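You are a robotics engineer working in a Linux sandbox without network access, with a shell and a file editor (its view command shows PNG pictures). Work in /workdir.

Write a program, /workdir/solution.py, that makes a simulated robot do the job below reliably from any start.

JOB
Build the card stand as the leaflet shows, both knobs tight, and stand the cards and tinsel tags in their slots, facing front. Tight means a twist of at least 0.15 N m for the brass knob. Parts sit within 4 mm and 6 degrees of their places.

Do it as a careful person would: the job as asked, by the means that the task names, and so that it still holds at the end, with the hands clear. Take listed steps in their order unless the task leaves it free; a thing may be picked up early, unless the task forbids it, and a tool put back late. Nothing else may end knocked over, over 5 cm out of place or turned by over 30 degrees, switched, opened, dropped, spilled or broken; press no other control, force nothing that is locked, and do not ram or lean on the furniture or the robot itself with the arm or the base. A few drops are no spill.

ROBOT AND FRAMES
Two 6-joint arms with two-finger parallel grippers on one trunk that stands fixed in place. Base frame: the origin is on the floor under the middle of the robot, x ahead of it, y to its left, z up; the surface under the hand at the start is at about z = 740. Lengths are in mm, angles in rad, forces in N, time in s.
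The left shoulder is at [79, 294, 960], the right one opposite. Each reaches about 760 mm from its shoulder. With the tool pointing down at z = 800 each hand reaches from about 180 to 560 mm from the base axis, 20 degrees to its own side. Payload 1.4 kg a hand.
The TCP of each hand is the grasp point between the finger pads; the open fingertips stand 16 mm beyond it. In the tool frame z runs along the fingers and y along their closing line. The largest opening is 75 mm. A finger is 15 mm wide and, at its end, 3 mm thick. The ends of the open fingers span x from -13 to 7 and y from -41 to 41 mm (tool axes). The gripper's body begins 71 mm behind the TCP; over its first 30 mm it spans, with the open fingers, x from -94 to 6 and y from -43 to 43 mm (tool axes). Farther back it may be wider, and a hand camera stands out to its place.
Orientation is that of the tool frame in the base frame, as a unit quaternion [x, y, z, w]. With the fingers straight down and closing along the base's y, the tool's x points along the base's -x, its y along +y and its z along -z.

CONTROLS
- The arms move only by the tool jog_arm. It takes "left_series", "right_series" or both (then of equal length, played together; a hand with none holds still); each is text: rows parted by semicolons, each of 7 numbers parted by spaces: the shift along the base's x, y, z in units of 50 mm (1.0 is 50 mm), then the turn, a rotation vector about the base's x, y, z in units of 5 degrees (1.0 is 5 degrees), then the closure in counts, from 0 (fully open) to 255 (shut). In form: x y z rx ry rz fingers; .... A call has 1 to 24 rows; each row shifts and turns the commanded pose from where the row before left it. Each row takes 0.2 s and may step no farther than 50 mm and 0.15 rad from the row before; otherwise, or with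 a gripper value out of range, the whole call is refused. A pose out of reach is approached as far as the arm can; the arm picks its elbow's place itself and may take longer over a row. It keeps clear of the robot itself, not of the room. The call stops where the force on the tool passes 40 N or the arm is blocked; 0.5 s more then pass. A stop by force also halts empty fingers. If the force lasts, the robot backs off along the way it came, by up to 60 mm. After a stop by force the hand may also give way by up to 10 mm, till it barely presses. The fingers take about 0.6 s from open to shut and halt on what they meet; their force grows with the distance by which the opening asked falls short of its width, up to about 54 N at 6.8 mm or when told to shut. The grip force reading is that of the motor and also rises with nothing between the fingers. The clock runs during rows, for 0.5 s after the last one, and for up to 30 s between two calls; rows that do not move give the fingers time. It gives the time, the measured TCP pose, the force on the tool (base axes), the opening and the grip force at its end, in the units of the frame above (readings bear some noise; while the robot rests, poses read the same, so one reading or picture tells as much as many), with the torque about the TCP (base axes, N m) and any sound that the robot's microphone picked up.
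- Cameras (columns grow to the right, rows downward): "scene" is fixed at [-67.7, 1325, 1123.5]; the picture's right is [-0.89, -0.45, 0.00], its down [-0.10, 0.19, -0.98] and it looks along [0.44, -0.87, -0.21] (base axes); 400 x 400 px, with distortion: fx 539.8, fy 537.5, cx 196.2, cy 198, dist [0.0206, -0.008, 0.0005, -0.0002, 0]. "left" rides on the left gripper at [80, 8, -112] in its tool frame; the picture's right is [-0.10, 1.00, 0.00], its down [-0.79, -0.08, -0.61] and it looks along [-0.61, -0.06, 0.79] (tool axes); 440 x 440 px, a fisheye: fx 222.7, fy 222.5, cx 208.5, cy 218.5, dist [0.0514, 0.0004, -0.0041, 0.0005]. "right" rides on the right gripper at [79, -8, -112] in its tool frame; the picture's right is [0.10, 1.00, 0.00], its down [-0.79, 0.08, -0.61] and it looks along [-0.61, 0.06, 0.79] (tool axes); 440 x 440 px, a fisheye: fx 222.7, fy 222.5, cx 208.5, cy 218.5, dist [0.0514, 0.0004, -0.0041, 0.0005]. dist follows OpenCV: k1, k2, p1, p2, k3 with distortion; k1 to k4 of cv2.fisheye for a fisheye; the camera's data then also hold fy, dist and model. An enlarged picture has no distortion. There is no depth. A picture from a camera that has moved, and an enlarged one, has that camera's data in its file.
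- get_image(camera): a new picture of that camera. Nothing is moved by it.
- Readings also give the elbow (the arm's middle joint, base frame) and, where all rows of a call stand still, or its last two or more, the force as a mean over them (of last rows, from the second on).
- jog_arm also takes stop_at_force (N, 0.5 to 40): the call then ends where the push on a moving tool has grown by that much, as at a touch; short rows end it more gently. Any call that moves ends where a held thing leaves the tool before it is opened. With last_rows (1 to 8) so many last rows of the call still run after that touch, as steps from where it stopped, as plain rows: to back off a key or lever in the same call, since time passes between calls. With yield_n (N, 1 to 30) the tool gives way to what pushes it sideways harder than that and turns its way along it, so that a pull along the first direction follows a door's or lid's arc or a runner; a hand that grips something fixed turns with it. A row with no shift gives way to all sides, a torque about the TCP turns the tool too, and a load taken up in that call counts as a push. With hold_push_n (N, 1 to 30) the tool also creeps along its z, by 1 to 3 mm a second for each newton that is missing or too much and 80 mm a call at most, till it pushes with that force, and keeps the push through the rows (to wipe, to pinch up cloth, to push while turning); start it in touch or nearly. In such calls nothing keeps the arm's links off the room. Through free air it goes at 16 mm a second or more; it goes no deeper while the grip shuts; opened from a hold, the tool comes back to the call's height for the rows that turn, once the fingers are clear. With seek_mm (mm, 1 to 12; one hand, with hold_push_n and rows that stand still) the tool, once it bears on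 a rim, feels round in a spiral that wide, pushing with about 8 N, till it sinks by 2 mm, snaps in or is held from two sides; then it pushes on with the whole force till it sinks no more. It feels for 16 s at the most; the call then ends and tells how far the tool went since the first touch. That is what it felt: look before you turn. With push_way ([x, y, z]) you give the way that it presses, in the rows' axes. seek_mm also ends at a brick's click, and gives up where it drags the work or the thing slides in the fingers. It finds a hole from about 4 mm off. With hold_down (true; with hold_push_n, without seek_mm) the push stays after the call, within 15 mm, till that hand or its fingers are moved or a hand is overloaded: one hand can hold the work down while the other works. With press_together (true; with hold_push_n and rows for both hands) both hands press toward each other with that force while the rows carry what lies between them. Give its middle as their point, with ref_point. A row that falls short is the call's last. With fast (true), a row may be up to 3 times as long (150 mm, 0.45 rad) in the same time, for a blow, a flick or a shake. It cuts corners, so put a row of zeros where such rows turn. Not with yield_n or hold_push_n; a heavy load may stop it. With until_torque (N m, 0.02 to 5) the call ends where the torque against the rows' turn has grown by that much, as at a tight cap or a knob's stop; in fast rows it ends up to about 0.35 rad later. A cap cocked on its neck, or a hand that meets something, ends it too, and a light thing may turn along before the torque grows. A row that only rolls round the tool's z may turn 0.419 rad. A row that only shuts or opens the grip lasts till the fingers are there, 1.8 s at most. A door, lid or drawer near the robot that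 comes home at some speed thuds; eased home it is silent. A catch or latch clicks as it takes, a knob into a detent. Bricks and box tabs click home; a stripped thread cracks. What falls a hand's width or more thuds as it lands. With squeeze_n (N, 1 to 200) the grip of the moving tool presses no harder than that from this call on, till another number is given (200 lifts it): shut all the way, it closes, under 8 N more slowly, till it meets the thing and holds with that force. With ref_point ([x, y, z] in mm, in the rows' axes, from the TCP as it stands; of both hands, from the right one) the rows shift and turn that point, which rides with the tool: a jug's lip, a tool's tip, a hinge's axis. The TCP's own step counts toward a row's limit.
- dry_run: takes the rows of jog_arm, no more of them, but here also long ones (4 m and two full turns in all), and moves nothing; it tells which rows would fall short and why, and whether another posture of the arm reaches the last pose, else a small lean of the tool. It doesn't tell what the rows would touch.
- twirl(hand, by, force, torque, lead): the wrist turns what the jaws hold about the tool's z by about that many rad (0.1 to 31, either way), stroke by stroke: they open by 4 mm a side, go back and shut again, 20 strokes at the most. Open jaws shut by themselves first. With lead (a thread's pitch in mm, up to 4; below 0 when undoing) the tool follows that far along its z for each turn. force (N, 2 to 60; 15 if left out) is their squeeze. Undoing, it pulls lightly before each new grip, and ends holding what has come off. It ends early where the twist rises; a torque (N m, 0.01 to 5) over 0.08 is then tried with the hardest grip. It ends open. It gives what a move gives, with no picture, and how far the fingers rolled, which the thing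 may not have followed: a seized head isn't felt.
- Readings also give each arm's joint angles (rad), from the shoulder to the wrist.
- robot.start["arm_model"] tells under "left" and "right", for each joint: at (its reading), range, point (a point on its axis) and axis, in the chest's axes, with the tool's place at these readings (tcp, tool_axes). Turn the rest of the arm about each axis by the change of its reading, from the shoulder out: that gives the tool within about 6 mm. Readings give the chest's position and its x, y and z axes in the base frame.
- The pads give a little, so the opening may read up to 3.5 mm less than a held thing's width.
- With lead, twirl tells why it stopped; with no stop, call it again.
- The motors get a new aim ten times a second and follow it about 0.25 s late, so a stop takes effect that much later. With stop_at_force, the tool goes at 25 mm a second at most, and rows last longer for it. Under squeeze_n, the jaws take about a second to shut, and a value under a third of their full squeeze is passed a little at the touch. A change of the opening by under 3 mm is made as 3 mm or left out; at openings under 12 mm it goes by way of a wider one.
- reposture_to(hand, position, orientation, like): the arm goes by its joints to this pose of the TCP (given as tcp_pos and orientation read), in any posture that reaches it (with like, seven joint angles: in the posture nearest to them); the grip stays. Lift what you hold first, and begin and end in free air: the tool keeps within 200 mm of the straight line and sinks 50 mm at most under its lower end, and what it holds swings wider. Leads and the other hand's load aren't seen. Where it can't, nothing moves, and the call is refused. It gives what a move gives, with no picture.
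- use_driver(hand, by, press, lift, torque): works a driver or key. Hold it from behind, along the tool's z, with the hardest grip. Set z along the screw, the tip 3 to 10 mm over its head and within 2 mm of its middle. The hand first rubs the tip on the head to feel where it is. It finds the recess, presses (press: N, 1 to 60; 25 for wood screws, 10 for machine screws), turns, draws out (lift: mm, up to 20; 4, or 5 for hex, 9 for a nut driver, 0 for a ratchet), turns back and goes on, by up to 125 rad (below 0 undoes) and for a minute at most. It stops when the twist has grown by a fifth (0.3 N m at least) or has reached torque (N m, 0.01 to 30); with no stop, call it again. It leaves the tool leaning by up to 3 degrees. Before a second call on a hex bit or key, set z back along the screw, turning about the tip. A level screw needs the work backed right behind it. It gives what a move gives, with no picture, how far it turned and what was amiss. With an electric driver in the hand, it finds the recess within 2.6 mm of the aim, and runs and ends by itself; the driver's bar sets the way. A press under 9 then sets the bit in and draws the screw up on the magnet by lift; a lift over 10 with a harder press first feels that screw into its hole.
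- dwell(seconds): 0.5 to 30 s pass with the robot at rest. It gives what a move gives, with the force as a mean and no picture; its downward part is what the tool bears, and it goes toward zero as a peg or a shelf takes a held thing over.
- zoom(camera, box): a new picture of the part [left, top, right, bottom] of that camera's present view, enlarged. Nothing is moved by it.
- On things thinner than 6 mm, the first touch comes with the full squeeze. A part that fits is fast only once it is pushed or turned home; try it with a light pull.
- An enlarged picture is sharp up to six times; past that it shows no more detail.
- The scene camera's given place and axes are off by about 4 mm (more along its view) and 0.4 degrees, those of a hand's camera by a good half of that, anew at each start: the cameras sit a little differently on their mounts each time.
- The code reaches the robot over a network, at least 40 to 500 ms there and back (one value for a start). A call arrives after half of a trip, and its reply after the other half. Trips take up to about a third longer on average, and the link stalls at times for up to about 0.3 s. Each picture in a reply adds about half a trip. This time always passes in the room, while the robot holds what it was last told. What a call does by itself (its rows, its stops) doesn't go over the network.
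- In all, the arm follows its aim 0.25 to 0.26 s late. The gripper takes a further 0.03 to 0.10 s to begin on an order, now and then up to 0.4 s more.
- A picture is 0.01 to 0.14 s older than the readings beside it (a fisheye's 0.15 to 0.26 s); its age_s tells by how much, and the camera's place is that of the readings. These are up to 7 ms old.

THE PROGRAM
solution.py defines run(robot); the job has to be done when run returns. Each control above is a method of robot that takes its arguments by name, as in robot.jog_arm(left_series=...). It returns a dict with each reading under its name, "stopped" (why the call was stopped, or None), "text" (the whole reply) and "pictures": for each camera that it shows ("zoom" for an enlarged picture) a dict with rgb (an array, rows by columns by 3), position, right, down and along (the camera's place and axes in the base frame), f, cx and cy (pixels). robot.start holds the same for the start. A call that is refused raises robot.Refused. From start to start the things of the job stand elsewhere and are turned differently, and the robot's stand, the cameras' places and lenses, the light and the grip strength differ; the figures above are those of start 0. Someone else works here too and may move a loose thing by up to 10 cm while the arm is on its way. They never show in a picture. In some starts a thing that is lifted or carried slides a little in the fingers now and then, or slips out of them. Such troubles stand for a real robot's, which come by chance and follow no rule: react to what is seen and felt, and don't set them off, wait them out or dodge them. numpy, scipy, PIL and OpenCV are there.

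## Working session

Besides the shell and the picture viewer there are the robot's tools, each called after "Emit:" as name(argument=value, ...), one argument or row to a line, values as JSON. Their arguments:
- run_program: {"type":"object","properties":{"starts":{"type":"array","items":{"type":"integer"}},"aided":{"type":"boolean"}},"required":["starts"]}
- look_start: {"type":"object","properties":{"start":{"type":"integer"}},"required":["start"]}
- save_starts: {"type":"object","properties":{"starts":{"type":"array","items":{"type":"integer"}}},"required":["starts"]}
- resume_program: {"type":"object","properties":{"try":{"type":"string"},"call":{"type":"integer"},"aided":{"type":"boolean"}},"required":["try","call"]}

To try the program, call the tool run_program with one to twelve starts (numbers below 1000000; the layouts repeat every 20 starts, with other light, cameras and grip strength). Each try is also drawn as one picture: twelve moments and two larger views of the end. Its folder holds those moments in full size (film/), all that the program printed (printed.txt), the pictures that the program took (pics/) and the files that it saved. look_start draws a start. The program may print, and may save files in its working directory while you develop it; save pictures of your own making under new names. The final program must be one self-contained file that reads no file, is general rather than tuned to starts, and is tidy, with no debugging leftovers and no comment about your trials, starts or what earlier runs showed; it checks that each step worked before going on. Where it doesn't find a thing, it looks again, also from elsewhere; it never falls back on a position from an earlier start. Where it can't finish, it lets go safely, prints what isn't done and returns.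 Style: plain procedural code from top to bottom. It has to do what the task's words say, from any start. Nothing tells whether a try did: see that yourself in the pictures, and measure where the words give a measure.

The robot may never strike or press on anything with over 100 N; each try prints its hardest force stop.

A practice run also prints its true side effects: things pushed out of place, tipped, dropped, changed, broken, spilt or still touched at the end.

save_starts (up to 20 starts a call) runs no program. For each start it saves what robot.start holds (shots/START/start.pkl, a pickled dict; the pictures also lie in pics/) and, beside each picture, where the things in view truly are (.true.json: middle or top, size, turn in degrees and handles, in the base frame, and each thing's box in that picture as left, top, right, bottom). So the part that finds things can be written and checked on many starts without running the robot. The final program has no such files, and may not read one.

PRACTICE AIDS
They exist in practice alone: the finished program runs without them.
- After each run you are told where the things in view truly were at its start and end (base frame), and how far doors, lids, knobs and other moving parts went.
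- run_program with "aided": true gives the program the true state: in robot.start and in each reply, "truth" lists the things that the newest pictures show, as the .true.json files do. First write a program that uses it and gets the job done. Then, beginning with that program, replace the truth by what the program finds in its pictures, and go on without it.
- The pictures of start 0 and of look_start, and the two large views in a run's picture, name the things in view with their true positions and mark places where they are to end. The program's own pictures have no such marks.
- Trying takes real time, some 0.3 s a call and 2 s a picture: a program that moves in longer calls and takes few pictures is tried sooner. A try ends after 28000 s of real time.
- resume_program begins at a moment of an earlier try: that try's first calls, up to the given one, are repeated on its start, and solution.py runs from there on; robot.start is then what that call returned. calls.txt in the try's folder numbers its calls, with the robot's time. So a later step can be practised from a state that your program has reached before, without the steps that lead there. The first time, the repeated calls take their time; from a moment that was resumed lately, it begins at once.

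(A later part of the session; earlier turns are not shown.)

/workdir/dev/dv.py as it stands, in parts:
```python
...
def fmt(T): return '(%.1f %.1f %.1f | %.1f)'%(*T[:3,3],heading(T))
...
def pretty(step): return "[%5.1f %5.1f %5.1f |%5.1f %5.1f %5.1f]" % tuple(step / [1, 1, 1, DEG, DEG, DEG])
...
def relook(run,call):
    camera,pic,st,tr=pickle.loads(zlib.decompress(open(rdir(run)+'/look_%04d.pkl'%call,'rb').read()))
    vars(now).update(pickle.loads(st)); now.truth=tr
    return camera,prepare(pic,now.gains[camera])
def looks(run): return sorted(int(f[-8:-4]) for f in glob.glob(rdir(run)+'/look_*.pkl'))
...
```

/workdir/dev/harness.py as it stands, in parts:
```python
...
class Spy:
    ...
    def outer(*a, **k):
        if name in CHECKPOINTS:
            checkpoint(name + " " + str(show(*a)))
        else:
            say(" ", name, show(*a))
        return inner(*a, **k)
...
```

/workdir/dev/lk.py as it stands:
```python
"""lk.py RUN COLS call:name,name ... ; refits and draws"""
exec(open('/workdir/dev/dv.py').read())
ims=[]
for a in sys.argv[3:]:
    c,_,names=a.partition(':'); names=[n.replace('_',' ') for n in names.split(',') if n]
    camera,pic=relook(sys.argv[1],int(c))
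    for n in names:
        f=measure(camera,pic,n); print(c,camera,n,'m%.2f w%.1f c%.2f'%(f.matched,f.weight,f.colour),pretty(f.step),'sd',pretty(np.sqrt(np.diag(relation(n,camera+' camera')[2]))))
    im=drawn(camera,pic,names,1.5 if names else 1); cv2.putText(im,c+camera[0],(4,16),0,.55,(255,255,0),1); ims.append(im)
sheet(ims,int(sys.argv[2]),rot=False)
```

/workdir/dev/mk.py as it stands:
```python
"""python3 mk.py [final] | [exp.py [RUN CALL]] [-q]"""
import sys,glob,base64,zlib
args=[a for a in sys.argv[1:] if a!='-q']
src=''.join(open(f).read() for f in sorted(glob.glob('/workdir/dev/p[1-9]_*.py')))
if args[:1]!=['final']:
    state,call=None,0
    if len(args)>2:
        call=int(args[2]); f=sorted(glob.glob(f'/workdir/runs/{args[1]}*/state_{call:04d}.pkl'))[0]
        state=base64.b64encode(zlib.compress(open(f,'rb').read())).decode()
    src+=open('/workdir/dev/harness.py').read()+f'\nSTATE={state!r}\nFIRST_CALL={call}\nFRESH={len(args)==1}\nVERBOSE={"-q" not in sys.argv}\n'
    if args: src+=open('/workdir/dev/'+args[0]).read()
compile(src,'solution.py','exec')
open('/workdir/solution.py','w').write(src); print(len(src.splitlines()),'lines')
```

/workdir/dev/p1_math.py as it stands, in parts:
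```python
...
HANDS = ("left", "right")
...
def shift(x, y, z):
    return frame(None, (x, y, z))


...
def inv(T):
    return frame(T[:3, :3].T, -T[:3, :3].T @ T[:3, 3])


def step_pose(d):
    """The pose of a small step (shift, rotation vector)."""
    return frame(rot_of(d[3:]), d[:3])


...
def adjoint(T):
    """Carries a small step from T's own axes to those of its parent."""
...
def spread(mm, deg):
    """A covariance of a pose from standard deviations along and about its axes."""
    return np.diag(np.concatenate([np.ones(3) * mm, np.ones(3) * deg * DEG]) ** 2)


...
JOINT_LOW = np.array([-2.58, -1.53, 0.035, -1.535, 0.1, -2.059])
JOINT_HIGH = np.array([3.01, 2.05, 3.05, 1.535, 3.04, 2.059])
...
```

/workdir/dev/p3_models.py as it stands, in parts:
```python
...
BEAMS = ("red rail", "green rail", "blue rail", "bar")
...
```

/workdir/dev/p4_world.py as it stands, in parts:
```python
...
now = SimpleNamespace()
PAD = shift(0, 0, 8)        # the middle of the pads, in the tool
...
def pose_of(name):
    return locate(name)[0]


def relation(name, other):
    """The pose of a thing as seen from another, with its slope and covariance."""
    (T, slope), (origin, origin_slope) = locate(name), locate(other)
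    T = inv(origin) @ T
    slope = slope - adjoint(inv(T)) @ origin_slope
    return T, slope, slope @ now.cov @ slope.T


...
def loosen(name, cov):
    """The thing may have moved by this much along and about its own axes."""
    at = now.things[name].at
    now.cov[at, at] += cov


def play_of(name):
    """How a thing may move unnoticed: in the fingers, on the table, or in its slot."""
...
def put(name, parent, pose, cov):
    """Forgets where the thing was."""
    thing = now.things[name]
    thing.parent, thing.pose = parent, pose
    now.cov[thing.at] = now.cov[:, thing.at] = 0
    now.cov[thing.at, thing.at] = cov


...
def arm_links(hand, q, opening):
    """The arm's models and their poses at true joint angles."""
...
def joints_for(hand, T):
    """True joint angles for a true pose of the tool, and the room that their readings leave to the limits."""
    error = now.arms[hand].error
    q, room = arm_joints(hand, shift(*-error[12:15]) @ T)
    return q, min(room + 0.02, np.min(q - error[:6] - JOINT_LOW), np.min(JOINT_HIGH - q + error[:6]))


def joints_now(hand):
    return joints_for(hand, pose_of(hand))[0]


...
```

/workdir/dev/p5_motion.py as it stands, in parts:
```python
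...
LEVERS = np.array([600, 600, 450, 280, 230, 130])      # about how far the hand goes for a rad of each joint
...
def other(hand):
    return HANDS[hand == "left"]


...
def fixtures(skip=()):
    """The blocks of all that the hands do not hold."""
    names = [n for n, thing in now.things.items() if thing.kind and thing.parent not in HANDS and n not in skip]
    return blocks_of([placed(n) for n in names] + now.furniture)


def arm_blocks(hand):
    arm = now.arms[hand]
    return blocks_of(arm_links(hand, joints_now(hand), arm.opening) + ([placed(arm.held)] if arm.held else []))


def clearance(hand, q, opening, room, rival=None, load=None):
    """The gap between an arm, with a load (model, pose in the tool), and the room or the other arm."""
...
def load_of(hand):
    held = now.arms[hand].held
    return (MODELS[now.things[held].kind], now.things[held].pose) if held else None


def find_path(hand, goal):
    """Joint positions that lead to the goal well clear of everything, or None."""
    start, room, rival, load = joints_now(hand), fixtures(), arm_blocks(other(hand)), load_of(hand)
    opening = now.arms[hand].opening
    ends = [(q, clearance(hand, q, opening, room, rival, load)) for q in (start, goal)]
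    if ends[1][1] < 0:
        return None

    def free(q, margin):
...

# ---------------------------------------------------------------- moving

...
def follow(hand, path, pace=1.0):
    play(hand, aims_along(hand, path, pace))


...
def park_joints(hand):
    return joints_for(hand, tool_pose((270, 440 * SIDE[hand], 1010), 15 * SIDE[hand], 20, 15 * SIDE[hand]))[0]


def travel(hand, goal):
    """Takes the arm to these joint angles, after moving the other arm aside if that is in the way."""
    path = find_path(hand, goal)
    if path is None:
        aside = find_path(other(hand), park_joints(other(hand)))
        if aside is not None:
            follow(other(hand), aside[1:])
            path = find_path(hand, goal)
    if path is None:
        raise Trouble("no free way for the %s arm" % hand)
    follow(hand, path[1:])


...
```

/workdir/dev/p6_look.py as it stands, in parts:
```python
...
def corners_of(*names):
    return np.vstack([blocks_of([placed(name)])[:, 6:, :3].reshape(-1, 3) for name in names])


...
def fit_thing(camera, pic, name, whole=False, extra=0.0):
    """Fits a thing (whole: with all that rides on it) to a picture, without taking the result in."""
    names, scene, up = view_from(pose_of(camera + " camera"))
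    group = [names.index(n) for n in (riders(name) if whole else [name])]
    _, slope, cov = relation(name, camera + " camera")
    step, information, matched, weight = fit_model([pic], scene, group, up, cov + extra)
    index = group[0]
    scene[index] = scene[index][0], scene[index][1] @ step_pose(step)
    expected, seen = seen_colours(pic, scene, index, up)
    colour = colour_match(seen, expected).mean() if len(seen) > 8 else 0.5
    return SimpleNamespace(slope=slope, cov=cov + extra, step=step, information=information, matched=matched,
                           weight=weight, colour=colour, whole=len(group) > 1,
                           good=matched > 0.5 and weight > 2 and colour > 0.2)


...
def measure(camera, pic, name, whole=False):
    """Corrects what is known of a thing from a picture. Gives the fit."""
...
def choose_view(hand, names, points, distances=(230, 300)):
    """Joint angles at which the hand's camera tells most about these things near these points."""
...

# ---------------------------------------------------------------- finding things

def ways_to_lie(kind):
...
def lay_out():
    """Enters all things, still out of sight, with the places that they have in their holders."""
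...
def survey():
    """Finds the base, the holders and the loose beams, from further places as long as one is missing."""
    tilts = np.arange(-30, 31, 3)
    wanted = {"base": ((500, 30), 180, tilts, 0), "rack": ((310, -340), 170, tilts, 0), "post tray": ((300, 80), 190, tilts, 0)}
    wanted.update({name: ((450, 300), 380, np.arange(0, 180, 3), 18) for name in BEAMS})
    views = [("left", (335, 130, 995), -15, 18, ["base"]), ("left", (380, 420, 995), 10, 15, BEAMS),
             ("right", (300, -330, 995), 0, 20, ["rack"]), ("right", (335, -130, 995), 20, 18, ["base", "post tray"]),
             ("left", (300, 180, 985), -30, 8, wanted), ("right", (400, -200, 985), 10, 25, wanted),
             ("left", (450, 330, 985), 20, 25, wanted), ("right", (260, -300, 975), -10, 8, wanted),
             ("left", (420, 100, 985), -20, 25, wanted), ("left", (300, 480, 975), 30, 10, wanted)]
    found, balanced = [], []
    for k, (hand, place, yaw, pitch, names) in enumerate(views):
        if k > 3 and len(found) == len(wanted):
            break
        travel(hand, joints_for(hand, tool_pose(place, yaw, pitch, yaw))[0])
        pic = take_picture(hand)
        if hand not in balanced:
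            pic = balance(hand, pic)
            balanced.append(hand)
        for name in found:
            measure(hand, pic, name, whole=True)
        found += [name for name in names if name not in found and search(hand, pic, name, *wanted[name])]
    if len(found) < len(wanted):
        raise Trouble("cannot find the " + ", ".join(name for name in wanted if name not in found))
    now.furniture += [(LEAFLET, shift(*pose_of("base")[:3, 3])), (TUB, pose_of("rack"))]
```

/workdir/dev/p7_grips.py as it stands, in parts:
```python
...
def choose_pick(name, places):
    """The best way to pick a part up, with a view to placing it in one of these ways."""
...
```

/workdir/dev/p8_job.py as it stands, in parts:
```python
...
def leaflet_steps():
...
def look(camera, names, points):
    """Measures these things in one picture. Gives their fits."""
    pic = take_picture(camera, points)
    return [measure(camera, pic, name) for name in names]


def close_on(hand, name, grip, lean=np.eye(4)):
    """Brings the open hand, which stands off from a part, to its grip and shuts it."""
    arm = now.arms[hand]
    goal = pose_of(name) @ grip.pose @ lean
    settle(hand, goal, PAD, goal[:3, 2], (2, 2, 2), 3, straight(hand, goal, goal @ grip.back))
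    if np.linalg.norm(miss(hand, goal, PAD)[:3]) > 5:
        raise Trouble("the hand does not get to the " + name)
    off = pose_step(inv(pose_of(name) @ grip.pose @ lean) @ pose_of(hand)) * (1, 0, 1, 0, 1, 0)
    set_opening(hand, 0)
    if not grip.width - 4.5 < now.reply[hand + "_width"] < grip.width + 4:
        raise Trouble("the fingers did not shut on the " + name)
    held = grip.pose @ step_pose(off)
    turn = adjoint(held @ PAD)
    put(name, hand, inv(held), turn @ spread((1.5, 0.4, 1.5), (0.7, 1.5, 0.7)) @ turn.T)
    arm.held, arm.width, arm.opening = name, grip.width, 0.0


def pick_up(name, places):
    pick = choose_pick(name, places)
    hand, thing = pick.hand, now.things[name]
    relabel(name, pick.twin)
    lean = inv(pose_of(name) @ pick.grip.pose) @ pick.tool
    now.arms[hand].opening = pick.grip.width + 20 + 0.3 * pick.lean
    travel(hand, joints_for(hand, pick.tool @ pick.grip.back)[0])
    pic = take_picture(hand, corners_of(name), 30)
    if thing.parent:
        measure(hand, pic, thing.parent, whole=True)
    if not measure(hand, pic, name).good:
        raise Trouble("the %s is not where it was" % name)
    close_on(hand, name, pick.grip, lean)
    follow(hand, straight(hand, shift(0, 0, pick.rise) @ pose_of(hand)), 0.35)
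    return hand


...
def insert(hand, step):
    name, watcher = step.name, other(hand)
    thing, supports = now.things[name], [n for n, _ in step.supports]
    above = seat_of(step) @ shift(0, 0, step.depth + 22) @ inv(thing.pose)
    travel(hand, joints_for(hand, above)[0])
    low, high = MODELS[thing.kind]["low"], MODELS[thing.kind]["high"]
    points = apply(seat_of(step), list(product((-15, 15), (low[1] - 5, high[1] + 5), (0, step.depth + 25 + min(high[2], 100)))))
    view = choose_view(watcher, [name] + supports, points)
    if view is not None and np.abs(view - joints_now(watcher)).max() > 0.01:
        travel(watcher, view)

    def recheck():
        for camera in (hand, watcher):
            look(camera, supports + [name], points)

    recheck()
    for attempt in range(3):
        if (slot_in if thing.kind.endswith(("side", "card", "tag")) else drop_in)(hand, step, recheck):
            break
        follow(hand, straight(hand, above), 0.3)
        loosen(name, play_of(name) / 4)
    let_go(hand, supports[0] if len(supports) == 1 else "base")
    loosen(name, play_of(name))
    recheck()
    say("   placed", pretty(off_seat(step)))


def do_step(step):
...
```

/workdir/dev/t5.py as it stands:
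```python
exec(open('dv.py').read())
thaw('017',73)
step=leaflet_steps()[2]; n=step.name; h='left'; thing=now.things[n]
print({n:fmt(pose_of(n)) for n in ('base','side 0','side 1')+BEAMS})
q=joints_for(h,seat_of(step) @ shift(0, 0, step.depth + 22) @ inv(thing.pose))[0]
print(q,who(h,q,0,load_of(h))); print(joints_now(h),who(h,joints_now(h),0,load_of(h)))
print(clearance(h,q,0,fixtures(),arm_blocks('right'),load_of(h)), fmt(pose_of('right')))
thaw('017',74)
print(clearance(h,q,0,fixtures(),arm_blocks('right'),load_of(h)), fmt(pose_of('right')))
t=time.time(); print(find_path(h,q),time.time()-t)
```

View /workdir/pics/a.png

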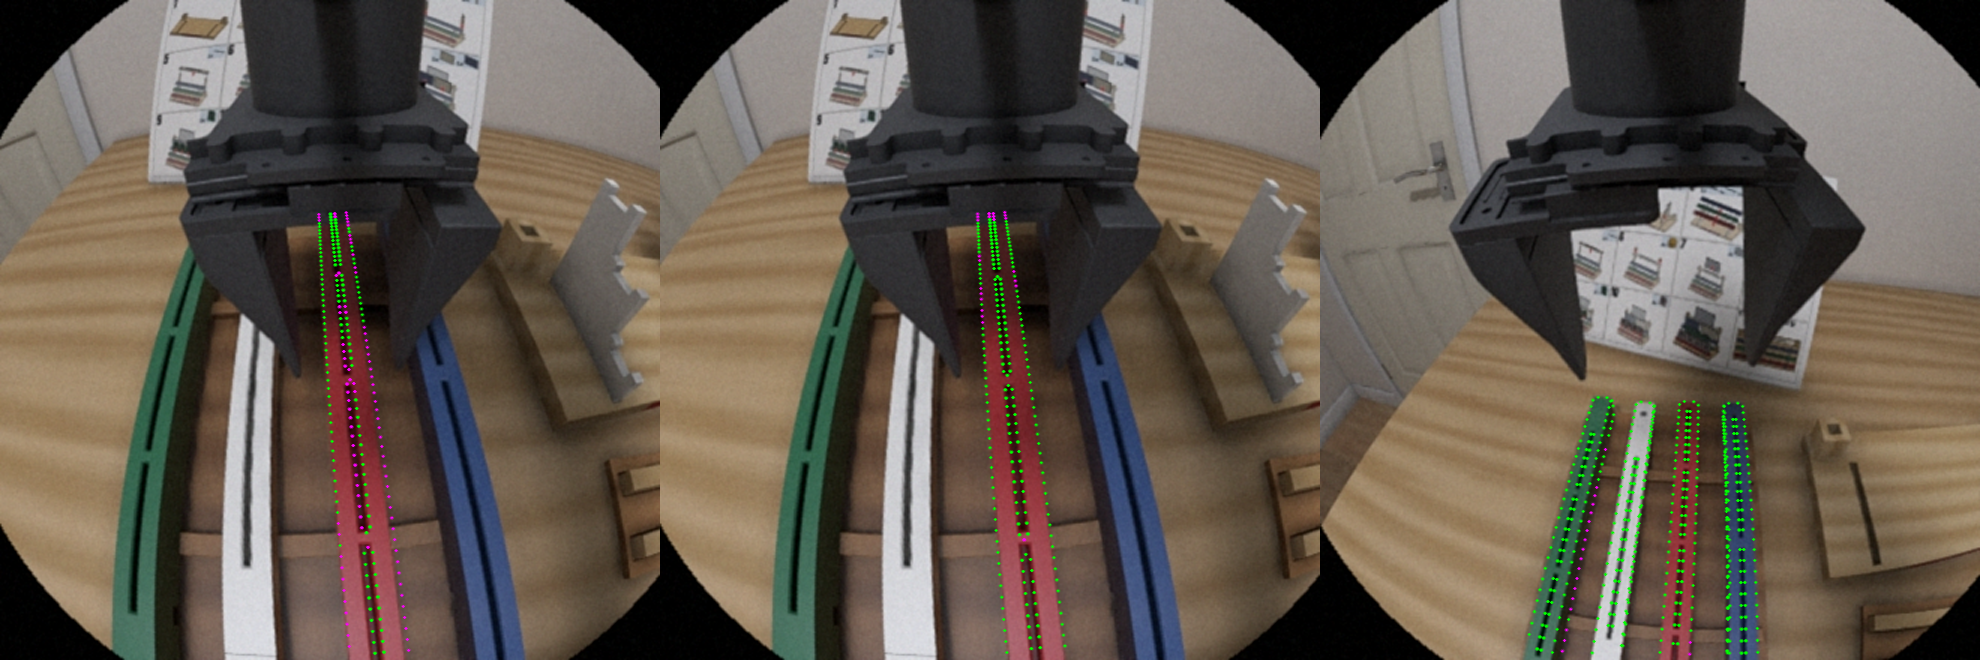

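```bash
cd /workdir/dev; python3 - <<'EOF'
exec(open('dv.py').read())
cam,pic=relook('017',70)
for n in ('base','side 0')+BEAMS:
    if n in BEAMS: loosen(n,spread((3,8,8),(2,1,1)))
    for k in range(1):
        f=measure(cam,pic,n); print(n,'%.2f %.0f'%(f.matched,f.weight),pretty(f.step),fmt(pose_of(n)),pose_of(n)[:3,2],pretty(np.sqrt(np.diag(relation(n,'left')[2]))))
EOF
```

```text
base 0.88 26 [ -2.4   0.0  -0.7 |  0.0   0.2  -0.1] (422.9 96.6 739.7 | 1.5) [ 0. -0.  1.] [  1.6   0.9   1.4 |  0.3   0.2   0.3]
side 0 0.98 28 [ -0.5   0.7   0.4 |  0.1   0.3  -0.1] (402.0 214.8 748.1 | 91.9) [ 0.   -0.02  1.  ] [  1.0   1.2   1.0 |  0.3   0.6   0.5]
red rail 0.94 41 [ -0.7   2.3  -6.6 | -1.4  -0.6   0.1] (359.2 403.0 759.2 | -87.7) [0.04 0.03 1.  ] [  2.3   1.3   1.7 |  1.8   5.0   0.3]
green rail 0.95 34 [ -5.8   0.8   5.0 | -0.2   5.0   0.3] (353.1 499.4 769.2 | 93.0) [0.02 0.09 1.  ] [  1.9   1.5   2.6 |  1.3   1.6   1.0]
blue rail 0.93 29 [  2.8  -1.2   5.1 |  2.1  -2.3  -0.1] (362.0 351.8 759.2 | 92.3) [0.   0.02 1.  ] [  1.1   2.1   3.1 |  1.2   1.2   0.5]
bar 1.00 20 [  1.9  10.4   8.8 | -1.6  -5.2   0.1] (358.8 459.3 755.6 | 92.1) [-0.01 -0.15  0.99] [  0.8   1.4   4.6 |  2.4   1.6   0.4]
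```

```bash
cd /workdir/dev; python3 - <<'EOF'
s=open('p5_motion.py').read()
a=s.index('def find_path'); b=s.index('# ---------------------------------------------------------------- moving')
s=s[:a]+'''def find_path(hand, goal, margins=(28, 16, 7)):
    """Joint positions that lead to the goal well clear of everything, or None."""
    start, room, rival, load = joints_now(hand), fixtures(), arm_blocks(other(hand)), load_of(hand)
    opening = now.arms[hand].opening
    ends = [(q, clearance(hand, q, opening, room, rival, load)) for q in (start, goal)]
    if ends[1][1] < 0:
        return None

    def free(q, margin):
        need = min([margin] + [g - 2 + 0.005 * margin * np.linalg.norm((q - end) * LEVERS) for end, g in ends])
        return clearance(hand, q, opening, room, rival, load) > need

    def way_is_free(a, b, margin):
        count = int(np.linalg.norm((b - a) * LEVERS) / 14) + 2
        return all(free(a + (b - a) * k / count, margin) for k in sorted(range(1, count), key=lambda k: -(k & -k)))

    if way_is_free(start, goal, margins[0]):
        return [start, goal]
    tools = [arm_links(hand, q, opening)[0][1] for q in (start, goal)]
    for margin in margins:
        drawn = [joints_for(hand, shift(-x, 0, z) @ T @ shift(0, 0, -back))[0] for T in tools
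                 for x, z, back in ((0, 35, 0), (15, 70, 0), (0, 120, 0), (40, 170, 0), (0, 0, 45), (0, 40, 80), (60, 60, 0))]
        for k in range(1600 // margin):
            between = start + (goal - start) * now.rng.choice([0, 1, now.rng.random()])
            lifted = shift(*now.rng.normal((-20, 0, 90), 45)) @ arm_links(hand, between, opening)[0][1]
            drawn.append(joints_for(hand, lifted)[0] if k % 2 else
                         between + (park_joints(hand) - between) * now.rng.uniform(0, 0.7) + now.rng.normal(size=6) * 60 / LEVERS)
        drawn = np.clip(drawn, JOINT_LOW + 0.08, JOINT_HIGH - 0.08)
        nodes, checked = np.array([start, goal] + [q for q in drawn if q[2] > 0.5 and free(q, margin)]), set()
        lengths = np.linalg.norm((nodes[:, None] - nodes) * LEVERS, axis=2)
        lengths = lengths + 50 + 0.002 * lengths ** 2 * (np.minimum.outer(*[np.arange(len(nodes))] * 2) < 2)
        for _ in range(200):
            total, before = dijkstra(lengths, indices=1, return_predecessors=True)
            if total[0] > 1e5:
                break
            route = [0]
            while route[-1] != 1:
                route.append(before[route[-1]])
            for i, j in zip(route, route[1:]):
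                if (i, j) not in checked and not way_is_free(nodes[i], nodes[j], margin):
                    lengths[i, j] = lengths[j, i] = 1e6
                    break
                checked.add((i, j))
            else:
                return nodes[route]
    return None


'''+s[b:]
s=s.replace('''    path = find_path(hand, goal)
    if path is None:
        aside = find_path(other(hand), park_joints(other(hand)))
        if aside is not None:
            follow(other(hand), aside[1:])
            path = find_path(hand, goal)
''','''    path = find_path(hand, goal, (28, 16))
    if path is None:
        aside = find_path(other(hand), park_joints(other(hand)))
        if aside is not None and np.abs(aside[0] - aside[-1]).max() > 0.1:
            follow(other(hand), aside[1:])
        path = find_path(hand, goal)
''')
open('p5_motion.py','w').write(s)

s=open('p6_look.py').read()
s=s.replace('''        for name in found:
            measure(hand, pic, name, whole=True)
''','''        for name in found:
            if name not in BEAMS:
                measure(hand, pic, name, whole=True)
''')
s=s.replace("good=matched > 0.5 and","good=matched > 0.45 and")
s=s.replace('''# ---------------------------------------------------------------- finding things
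''','''def go_and_view(hand, names, points):
    view = choose_view(hand, names, points)
    if view is not None and np.abs(view - joints_now(hand)).max() > 0.01:
        travel(hand, view)


# ---------------------------------------------------------------- finding things
''')
open('p6_look.py','w').write(s)

s=open('p8_job.py').read()
s=s.replace('''    view = choose_view(watcher, [name] + supports, points)
    if view is not None and np.abs(view - joints_now(watcher)).max() > 0.01:
        travel(watcher, view)
''','''    go_and_view(watcher, [name] + supports, points)
''')
s=s.replace('''    held = grip.pose @ step_pose(off)
    turn = adjoint(held @ PAD)
    put(name, hand, inv(held), turn @ spread((1.5, 0.4, 1.5), (0.7, 1.5, 0.7)) @ turn.T)
''','''    held = grip.pose @ step_pose(off)
    turn = adjoint(held @ PAD)
    doubt = np.diag(np.linalg.solve(turn, np.linalg.solve(turn, relation(name, hand)[2]).T)) * (2, 0, 2, 0, 2, 0)
    put(name, hand, inv(held), turn @ (spread((1.5, 0.4, 1.5), (0.7, 1.5, 0.7)) + np.diag(doubt)) @ turn.T)
''')
s=s.replace('''def pick_up(name, places):
    pick = choose_pick(name, places)
''','''def pick_up(name, places):
    if now.things[name].parent is None:
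        viewer = HANDS[int(pose_of(name)[1, 3] < 0)]
        go_and_view(viewer, [name], corners_of(name))
        loosen(name, play_of(name))
        look(viewer, ["base", name], corners_of(name))
    pick = choose_pick(name, places)
''')
open('p8_job.py','w').write(s)
EOF
python3 t5.py | tail -1; cat > x1.py <<'EOF'
def experiment():
    lay_out(); survey()
    steps=leaflet_steps()
    for k in (1,0,2,3,4,5,6,7): do_step(steps[k])
EOF
python3 mk.py x1.py -q
```

```text
 [ 0.68  0.57  1.7   0.86  1.56 -0.87]] 0.224989652633667
1742 lines
```

Emit:
run_program(
  starts=[5],
)

```text
start 5: the program ran to its end; ended at 523 s after 209 calls; force stops 0; side effects: share post1 is still touched; picture: runs/018_start5/film.png
truly, at the start (base frame, mm): stand base middle [424.0, 97.0, 768.0], turned -89.0 degrees; stepped side middle [232.0, -286.0, 804.0], turned -91.0 degrees; stepped side middle [312.0, -288.0, 804.0], turned -91.0 degrees; red rail middle [364.0, 405.0, 770.0], turned 2.0 degrees; green rail middle [360.0, 509.0, 770.0], turned 2.0 degrees; blue rail middle [366.0, 353.0, 770.0], turned 2.0 degrees; post middle [233.0, 131.0, 753.0], turned 84.0 degrees; post middle [277.0, 126.0, 753.0], turned 84.0 degrees; top bar middle [362.0, 457.0, 767.0], turned 2.0 degrees; tinsel tag middle [254.0, -164.0, 795.0], turned -91.0 degrees; tinsel tag middle [297.0, -164.0, 795.0], turned -91.0 degrees; tinsel tag middle [383.0, -166.0, 795.0], turned -91.0 degrees; tinsel tag middle [469.0, -167.0, 795.0], turned -91.0 degrees; tinsel tag middle [211.0, -163.0, 795.0], turned -91.0 degrees; tinsel tag middle [340.0, -165.0, 795.0], turned -91.0 degrees; tinsel tag middle [426.0, -166.0, 795.0], turned -91.0 degrees
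truly, at the end (base frame, mm): stand base middle [424.0, 97.0, 768.0], turned -89.0 degrees; stepped side middle [404.0, 215.0, 806.0], turned 1.0 degrees; stepped side middle [409.0, -21.0, 806.0], turned 1.0 degrees; red rail middle [366.0, 153.0, 790.0], turned -88.0 degrees; green rail middle [406.0, 98.0, 825.0], turned -89.0 degrees; blue rail middle [446.0, 97.0, 863.0], turned -89.0 degrees; post middle [487.0, 247.0, 865.0], turned -89.0 degrees; post middle [290.0, -442.0, 999.0], turned -12.0 degrees; top bar middle [362.0, 457.0, 767.0], turned 2.0 degrees; tinsel tag middle [254.0, -164.0, 795.0], turned -91.0 degrees; tinsel tag middle [297.0, -164.0, 795.0], turned -91.0 degrees; tinsel tag middle [383.0, -166.0, 795.0], turned -91.0 degrees; tinsel tag middle [469.0, -167.0, 795.0], turned -91.0 degrees; tinsel tag middle [211.0, -163.0, 795.0], turned -91.0 degrees; tinsel tag middle [340.0, -165.0, 795.0], turned -91.0 degrees; tinsel tag middle [426.0, -166.0, 795.0], turned -91.0 degrees
 |  0.0   0.0   0.0] BAD
 165    placed [ -0.1  -0.0  -0.8 | -0.2  -0.0   0.2]
 165 == do_step post 0 t=397 real=557 pics=50
 167   close_on left post 0 pad [ 0.  7. 80.] z [ 0. -1.  0.]
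 168      settle [  2.7  -1.3   0.8 | -0.1   0.2   0.1] [  5.7 -12.9   1.5  -0.3  -0.2   5.4]
 169      settle [ -0.1   0.7  -1.1 | -0.0   0.2   0.0] [  5.6 -12.3   3.8  -3.9  -1.5   5.7]
 171   hand_over left
 175   close_on right post 0 pad [  0.   0. 150.] z [ 0.   1.  -0.3]
 176      settle [  3.2   1.6  -1.6 | -0.0   0.3   0.5] [-1.3 -9.  12.   0.   2.2 -3.8]
 177      settle [  1.6   0.2  -0.8 | -0.0   0.1  -0.2] [ 0.7 -9.4 10.2  0.7  4.2 -1. ]
 180 == insert right post 0 t=439 real=597 pics=53
 184    r base        m0.00 w 0.0 c0.50 [  0.0   0.0   0.0 |  0.0   0.0   0.0] BAD
 184    r post 0      m0.33 w 2.1 c0.70 [ -0.4   3.0  -0.0 |  0.8   0.1   0.1] BAD
 186      settle [  1.2   3.4   0.9 |  0.2  -0.4   0.3] [ -1.9 -21.7  13.6  -5.5   5.9   2.6]
 189      settle [ -0.2   0.6   0.7 |  0.2   0.1  -0.0] [ -1.7 -21.6  13.4  -3.4   6.6   0.3]
 190      glide  [  0.8   0.1  30.0 |  0.2  -0.1   0.2] [30. 30.] [0.5, 0.0, 1.2]
 191      glide  [  0.5   1.0   6.1 |  0.1  -0.1   0.1] [6.1 6.2] [-3.0, -3.0, 3.3]
 196    placed [  0.7   0.8  10.1 |  0.2   0.1  -1.2]
 196 == do_step post 1 t=477 real=652 pics=59
 199   close_on right post 1 pad [  0.   5. 110.] z [ 0. -1. -0.]
 200      settle [  0.9  -0.3  -1.9 |  0.3   0.3   0.0] [ -2.1 -20.2  14.   -6.8   3.8  -0.2]
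 202   hand_over right
 207   close_on left post 1 pad [  0.   0. 150.] z [ 0.   0.7 -0.7]
): do_step(steps[k])
                                ~~~~~~~^^^^^^^^^^
  File "solution.py", line 1706, in outer
    return inner(*a, **k)
  File "solution.py", line 1621, in do_step
    hand = hand_over(hand, *passing[1:])
  File "solution.py", line 1706, in outer
    return inner(*a, **k)
  File "solution.py", line 1504, in hand_over
    close_on(taker, name, grip)
    ~~~~~~~~^^^^^^^^^^^^^^^^^^^
  File "solution.py", line 1706, in outer
    return inner(*a, **k)
  File "solution.py", line 1449, in close_on
    settle(hand, goal, PAD, goal[:3, 2], (2, 2, 2), 3, straight(hand, goal, goal @ grip.back))
    ~~~~~~^^^^^^^^^^^^^^^^^^^^^^^^^^^^^^^^^^^^^^^^^^^^^^^^^^^^^^^^^^^^^^^^^^^^^^^^^^^^^^^^^^^^
  File "solution.py", line 967, in settle
    play(hand, aims)
    ~~~~^^^^^^^^^^^^
  File "solution.py", line 947, in play
    raise Trouble(stopped)
<run_path>.Trouble: the left arm fell short

 209 == end t=523 real=703 pics=62
```

```bash
cd /workdir/dev; sed -n '/do_step red/,/do_step post 0/p' ../runs/018*/printed.txt | cut -c1-120; python3 - <<'EOF'
exec(open('dv.py').read())
print(looks('018'))
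L=load('018'); print(L[-1][3]['text'])
EOF
```

```text
  62 == do_step red rail t=146 real=180 pics=20
  66   close_on left red rail pad [ 0.   0.  14.1] z [ 0.  0. -1.]
  67      settle [  3.9  -2.1   2.3 |  0.6   1.2   0.2] [ -0.9 -15.1   4.6  -3.7   4.1   4.3]
  68      settle [  0.0   0.1  -0.5 | -0.2  -0.2  -0.2] [ -1.1 -13.2   2.6  -1.8   3.    2.1]
  70 == insert left red rail t=167 real=198 pics=22
  73    l side 1      m0.00 w 3.4 c0.45 [  0.0  -0.0   0.0 | -0.0  -0.0   0.0] BAD
  74    r side 0      m0.00 w 0.0 c0.50 [  0.0   0.0   0.0 |  0.0   0.0   0.0] BAD
  74    r red rail    m0.08 w14.4 c0.25 [  0.3  -0.2   0.2 | -0.4   0.1   0.1] BAD
  75      settle [ -3.2   1.1  -2.9 |  0.2   0.6   0.1] [ -1.9 -17.4  -3.7  -0.9   7.2  -0.2]
  76    l side 0      m0.00 w 5.5 c0.34 [  0.1  -0.2  -0.0 | -0.0   0.0  -0.0] BAD
  77    r side 0      m0.00 w 0.0 c0.50 [  0.0   0.0   0.0 |  0.0   0.0   0.0] BAD
  77    r red rail    m0.29 w16.7 c0.34 [ -1.3  -0.1  -1.3 |  0.7   0.1  -0.1] BAD
  78      settle [  0.1   2.5   1.8 |  0.6   0.0   0.2] [ -0.4 -15.9  -0.6 -11.9  -0.2  -1.4]
  79      settle [ -0.7   1.8   1.5 |  0.2   0.1   0.0] [  0.4 -13.3  -1.9 -14.9  -0.8  -0.7]
  80      settle [ -0.3   1.3   1.6 |  0.0  -0.1   0.2] [  1.4  -9.9  -4.  -15.9  -1.3  -1.3]
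  81      settle [ -0.1  -0.1   1.6 | -0.1   0.0   0.0] [  1.5  -8.3  -3.1 -18.3  -0.7  -1.2]
  82      glide  [  0.2   3.5  10.1 |  0.9  -0.5  -0.2] [ 8.2 12. ] [1.0, -0.5, 4.2]
  84      settle [  0.9  -1.1  -2.4 | -0.1  -0.4  -0.2] [ -0.5 -11.4  -8.   -4.2  -3.   -0.5]
  86    r side 0      m0.00 w 0.0 c0.50 [  0.0   0.0   0.0 |  0.0   0.0   0.0] BAD
  86    r red rail    m0.25 w16.6 c0.33 [ -0.7  -0.3  -1.9 |  1.6   0.0  -0.1] BAD
  87      settle [ -0.1  -1.1  -0.3 | -0.2  -0.0  -0.1] [ -1.2 -11.4  -8.3  -2.6  -2.   -0.6]
  88      settle [ -1.1  -0.3   0.7 |  0.1   0.2  -0.1] [ -2.1 -11.   -7.3  -5.5  -1.2  -1. ]
  89      settle [ -0.1   1.2   0.3 |  0.2   0.0  -0.1] [ -1.7 -10.6  -7.8  -6.9  -2.4   0. ]
  90      settle [ -0.1   0.6   1.4 |  0.2   0.2  -0.1] [ -1.4 -10.8  -4.7 -12.4  -2.7   0.9]
  91      glide  [ -0.3   3.0   8.4 |  1.1  -0.2  -0.6] [ 6.2 10.6] [-0.5, 0.1, 3.4]
  93      settle [  1.5   1.2  -1.6 |  0.1  -0.3  -0.1] [  0.1 -11.6  -7.2  -7.6  -4.7   2.8]
  94    l side 0      m0.22 w 3.9 c0.25 [ -0.8  -0.3  -0.4 |  0.0   0.1  -0.0] BAD
  95    r side 0      m0.00 w 0.0 c0.50 [  0.0   0.0   0.0 |  0.0   0.0   0.0] BAD
  95    r red rail    m0.17 w16.6 c0.33 [ -0.4   0.0  -0.4 |  0.6   0.1  -0.0] BAD
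  96      settle [ -0.1  -0.9   0.7 | -0.1  -0.2   0.0] [-1.2 -9.8 -8.3 -6.2 -5.2  1.5]
  97      settle [  0.1  -0.9   1.4 | -0.0  -0.1   0.2] [-2.1 -8.7 -6.8 -7.7 -5.7 -0.9]
  98      settle [  0.7  -1.2   1.8 | -0.3  -0.0   0.2] [-1.8 -7.4 -4.2 -9.6 -4.2 -2.2]
  99      settle [  0.3  -0.2   0.3 |  0.1  -0.3   0.3] [-2.9 -6.9 -4.5 -8.4 -6.8 -5.4]
 100      glide  [ -0.3  -1.0  15.8 | -0.2  -0.1  -0.2] [16.2 15.3] [-0.9, 1.1, 7.5]
 105    l red rail    m0.40 w40.7 c0.32 [ -1.1   0.1   1.9 |  0.5  -2.0   0.7] BAD
 106    r side 0      m0.00 w 0.0 c0.50 [  0.0   0.0   0.0 |  0.0   0.0   0.0] BAD
 106    r red rail    m0.38 w14.4 c0.38 [ -0.1   1.5   0.0 |  1.6  -2.3  -0.8] BAD
 106    placed [ -8.1   5.6  27.6 |  2.5   2.0   0.2]
 106 == do_step green rail t=256 real=371 pics=32
 110   close_on left green rail pad [ 0.   0.  14.1] z [ 0.  0. -1.]
 111      settle [ -3.4  -0.6   2.8 |  0.1  -0.4   0.3] [ -6.3 -16.    0.3   0.5  -2.1  -4.3]
 112      settle [ -1.1   1.1   0.3 | -0.0  -0.0   0.0] [ -5.8 -18.4   3.9  -0.4  -2.1  -3.5]
 114 == insert left green rail t=279 real=390 pics=34
 116    l side 0      m0.15 w10.0 c0.32 [  0.5   0.4   0.2 |  0.0  -0.0   0.0] BAD
 116    l side 1      m0.25 w 1.0 c0.50 [  0.0  -0.0  -0.0 | -0.0  -0.0   0.0] BAD
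 117    r side 0      m0.00 w 0.0 c0.50 [  0.0   0.0   0.0 |  0.0   0.0   0.0] BAD
 118      settle [  0.1   2.0   4.4 |  0.1   0.1   0.0] [ -2.  -11.    8.7 -14.3  -1.9   0. ]
 119      settle [  2.6  -3.0   1.9 | -0.4  -0.7   0.0] [-4.3 -8.6 13.6 -7.8 -2.9 -2.7]
 120    l side 0      m0.32 w11.0 c0.36 [ -0.0  -0.4   0.3 | -0.0   0.2  -0.1] BAD
 120    l side 1      m0.67 w 1.5 c0.50 [  0.0   0.5   0.1 | -0.0  -0.0  -0.0] BAD
 121    r side 0      m0.00 w 0.0 c0.50 [  0.0   0.0   0.0 |  0.0   0.0   0.0] BAD
 122      settle [  0.2   0.9  -1.3 |  0.2   0.1  -0.0] [ -3.6 -10.2  13.3  -7.5  -3.6  -1.7]
 123      settle [ -0.6   1.6  -2.1 |  0.3   0.1  -0.0] [ -3.2 -12.1   7.4  -4.1  -7.2  -0.7]
 124      settle [  0.1  -0.6   0.4 | -0.1   0.2  -0.0] [ -3.  -13.6  10.8  -6.9  -5.8  -0.3]
 125      glide  [  0.0  -0.2   3.4 |  0.2  -0.2   0.0] [2.9 3.9] [1.6, -1.4, -0.6]
 126      glide  [  0.1   1.8   1.2 |  0.6  -0.3   0.0] [-0.1  2.5] [1.2, -1.5, 3.3]
 131    r side 0      m0.00 w 0.0 c0.50 [  0.0   0.0   0.0 |  0.0   0.0   0.0] BAD
 131    placed [ -0.5   0.9   0.4 |  0.2   0.0   0.1]
 131 == do_step blue rail t=316 real=452 pics=40
 135   close_on left blue rail pad [ 0.   0.  14.1] z [ 0.  -0.3 -1. ]
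 136      settle [  2.3  -1.4   1.0 |  0.4   0.3   0.1] [ -3.2 -16.4   7.2  -6.7   0.6   2.2]
 137      settle [ -0.7  -0.2   0.7 | -0.2  -0.2  -0.6] [ -4.1 -17.1   6.6  -3.3  -1.3  -3.8]
 139 == insert left blue rail t=337 real=471 pics=42
 141    l side 1      m0.83 w 2.1 c0.16 [ -0.2   0.1   0.4 |  0.0   0.1   0.0] BAD
 142    r side 0      m0.00 w 0.0 c0.50 [  0.0   0.0   0.0 |  0.0   0.0   0.0] BAD
 143      settle [  2.6   0.0   1.2 | -0.2  -0.3  -0.0] [ -0.9 -18.3  12.8  -2.6   0.   -0.3]
 144    l side 1      m0.00 w 0.0 c0.13 [  0.0   0.0   0.0 |  0.0   0.0   0.0] BAD
 145    r side 0      m0.00 w 0.0 c0.50 [  0.0   0.0   0.0 |  0.0   0.0   0.0] BAD
 146      settle [ -1.5   1.5   1.1 | -0.0   0.1  -0.0] [ -0.  -14.2   8.5  -3.    0.6   0.6]
 147      settle [ -0.8   0.1   0.6 |  0.0  -0.0   0.1] [ -0.5 -12.4   6.8  -3.1   0.1  -0.5]
 148      settle [ -0.5  -0.9   1.5 | -0.1  -0.2   0.0] [-1.7 -9.9  5.7 -2.4  0.1 -1.8]
 149      settle [  2.7   0.5   3.6 | -0.2  -0.4  -0.1] [ 1.9 -8.  16.  -8.4  0.2  3.7]
 150      glide  [  1.0  -1.2   7.7 | -0.1  -0.4  -0.1] [8.  7.4] [0.5, -0.5, -0.4]
 152      settle [ -2.0  -1.0  -2.6 |  0.2   0.3   0.3] [ -2.6 -11.2  11.4  -5.2  -1.9  -5.5]
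 153    l side 1      m1.00 w 2.0 c0.33 [ -1.0   0.6   1.0 |  0.1  -0.0   0.2] BAD
 154    r side 0      m0.00 w 0.0 c0.50 [  0.0   0.0   0.0 |  0.0   0.0   0.0] BAD
 155      settle [ -0.1   1.4  -1.1 | -0.1   0.1  -0.4] [ -0.8 -10.4   8.1  -3.9  -0.2  -0.7]
 156      settle [  2.7  -0.0   3.2 | -0.1  -0.2   0.0] [  2.  -13.6  25.2 -14.6   0.1   1.8]
 157      settle [ -0.1   0.3  -2.4 | -0.1   0.1  -0.0] [  2.8 -14.4  21.7 -10.9   1.4   2.6]
 158      settle [ -1.6   1.4  -3.2 |  0.1   0.4   0.1] [  5.  -16.2  12.7  -7.1   4.1   2.9]
 159      glide  [  0.9   0.0   0.8 | -0.2  -0.0   0.1] [1.1 0.5] [-2.1, 0.1, 0.1]
 160      glide  [  0.7  -1.0  -0.7 | -0.1  -0.1  -0.0] [-0.6 -0.8] [-2.5, 1.7, 3.3]
 165    r side 0      m0.00 w 0.0 c0.50 [  0.0   0.0   0.0 |  0.0   0.0   0.0] BAD
 165    placed [ -0.1  -0.0  -0.8 | -0.2  -0.0   0.2]
 165 == do_step post 0 t=397 real=557 pics=50
[2, 4, 6, 8, 10, 17, 18, 20, 21, 28, 29, 31, 37, 38, 46, 47, 50, 51, 61, 62, 64, 66, 73, 74, 76, 77, 85, 86, 94, 95, 105, 106, 108, 110, 116, 117, 120, 121, 130, 131, 133, 135, 141, 142, 144, 145, 153, 154, 164, 165, 167, 174, 175, 184, 185, 187, 188, 195, 196, 199, 206, 207]
time_s: 522.9
left_tcp_pos: [364.5, -277.2, 1171.0]
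left_orientation: [0.214, 0.163, 0.011, 0.963]
left_contact_force: [-0.3, 0.5, 0.9]
left_wrist_torque: [0.06, -0.01, -0.05]
left_width: 34.0
left_grip_force: 0.1
left_joint angles: [1.183, 1.269, 0.0, 0.784, -1.524, 1.712, -1.168]
left_elbow: [163.0, 47.7, 1039.0]
left hand out of reach, approached as far as the arm can: row 2 (row 2: joint 4 at its end (1 is at the shoulder); short by 16.0 mm and 0.035 rad)
right_tcp_pos: [279.6, -439.5, 1008.9]
right_orientation: [0.158, 0.972, -0.005, 0.172]
right_contact_force: [1.9, -0.5, 0.5]
right_wrist_torque: [-0.02, -0.02, -0.04]
right_width: 12.9
right_grip_force: 60.2
right_joint angles: [-0.611, -0.173, 0.0, 1.864, 1.133, 1.431, -0.265]
right_elbow: [39.0, -284.9, 1219.9]
left joints allow a turn about the tool's z of: [0.524, 0.0]
chest position: [-0.0, -0.1, 960.0]
chest axes: [[1.0, 0.0, 0.0], [0.0, 1.0, 0.0], [0.0, 0.0, 1.0]]
```

```bash
cd /workdir/dev; sed -i 's/1.5 if names else 1/float(__import__("os").environ.get("K",1.25))/' lk.py; python3 lk.py 018 3 73:side_0,side_1,red_rail 74:side_0,side_1,red_rail 76:side_0,side_1,red_rail 121:side_0,side_1,green_rail 184:base,post_0 185:base,post_0 | cut -c1-100
```

```text
73 left side 0 m0.46 w7.2 c0.25 [ -1.2   0.6  -0.5 |  0.0   0.2  -0.2] sd [  0.7   0.7   1.2 |  0.3 
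73 left side 1 m0.00 w3.4 c0.45 [  0.0  -0.0   0.0 | -0.0  -0.0   0.0] sd [  0.9   1.2   1.3 |  0.3 
73 left red rail m0.83 w37.9 c0.50 [  0.2   1.5   3.3 |  0.5   0.0   0.0] sd [  0.4   0.6   1.0 |  0
74 right side 0 m0.00 w0.0 c0.50 [  0.0   0.0   0.0 |  0.0   0.0   0.0] sd [  1.8   2.7   2.8 |  0.3
74 right side 1 m0.63 w21.9 c0.45 [ -2.6   0.2  -2.4 |  0.3   0.2  -0.4] sd [  1.0   0.7   0.7 |  0.
74 right red rail m0.08 w14.4 c0.25 [  0.3  -0.2   0.2 | -0.4   0.1   0.1] sd [  1.2   1.3   1.7 |  
76 left side 0 m0.00 w5.5 c0.34 [  0.1  -0.2  -0.0 | -0.0   0.0  -0.0] sd [  0.9   0.9   1.2 |  0.3 
76 left side 1 m0.70 w3.3 c0.45 [  0.1  -0.6   0.3 | -0.0   0.0   0.1] sd [  0.9   0.9   1.0 |  0.3 
76 left red rail m0.86 w38.0 c0.49 [  0.0   0.3   0.7 |  0.4  -0.0  -0.0] sd [  0.3   0.5   0.8 |  0
121 right side 0 m0.00 w0.0 c0.50 [  0.0   0.0   0.0 |  0.0   0.0   0.0] sd [  0.9   1.1   0.9 |  0.
121 right side 1 m0.73 w17.5 c0.43 [  0.0   0.0  -0.0 |  0.0   0.0  -0.0] sd [  0.7   0.5   0.4 |  0
121 right green rail m0.99 w11.9 c0.78 [  0.2  -0.1  -1.0 | -0.5  -0.1   0.1] sd [  0.9   1.0   0.9 
184 right base m0.00 w0.0 c0.50 [  0.0   0.0   0.0 |  0.0   0.0   0.0] sd [  1.6   1.3   1.4 |  0.2 
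184 right post 0 m0.33 w2.1 c0.70 [ -0.4   3.0  -0.0 |  0.8   0.1   0.1] sd [  2.0   6.2   2.7 |  2.
185 left base m0.78 w40.2 c0.58 [ -0.5   0.2  -1.5 |  0.2  -0.0  -0.3] sd [  0.3   0.8   0.5 |  0.1 
185 left post 0 m0.52 w8.4 c0.83 [ -1.0  -4.1   1.3 | -1.1   0.2   0.0] sd [  0.5   3.9   2.4 |  1.6
```

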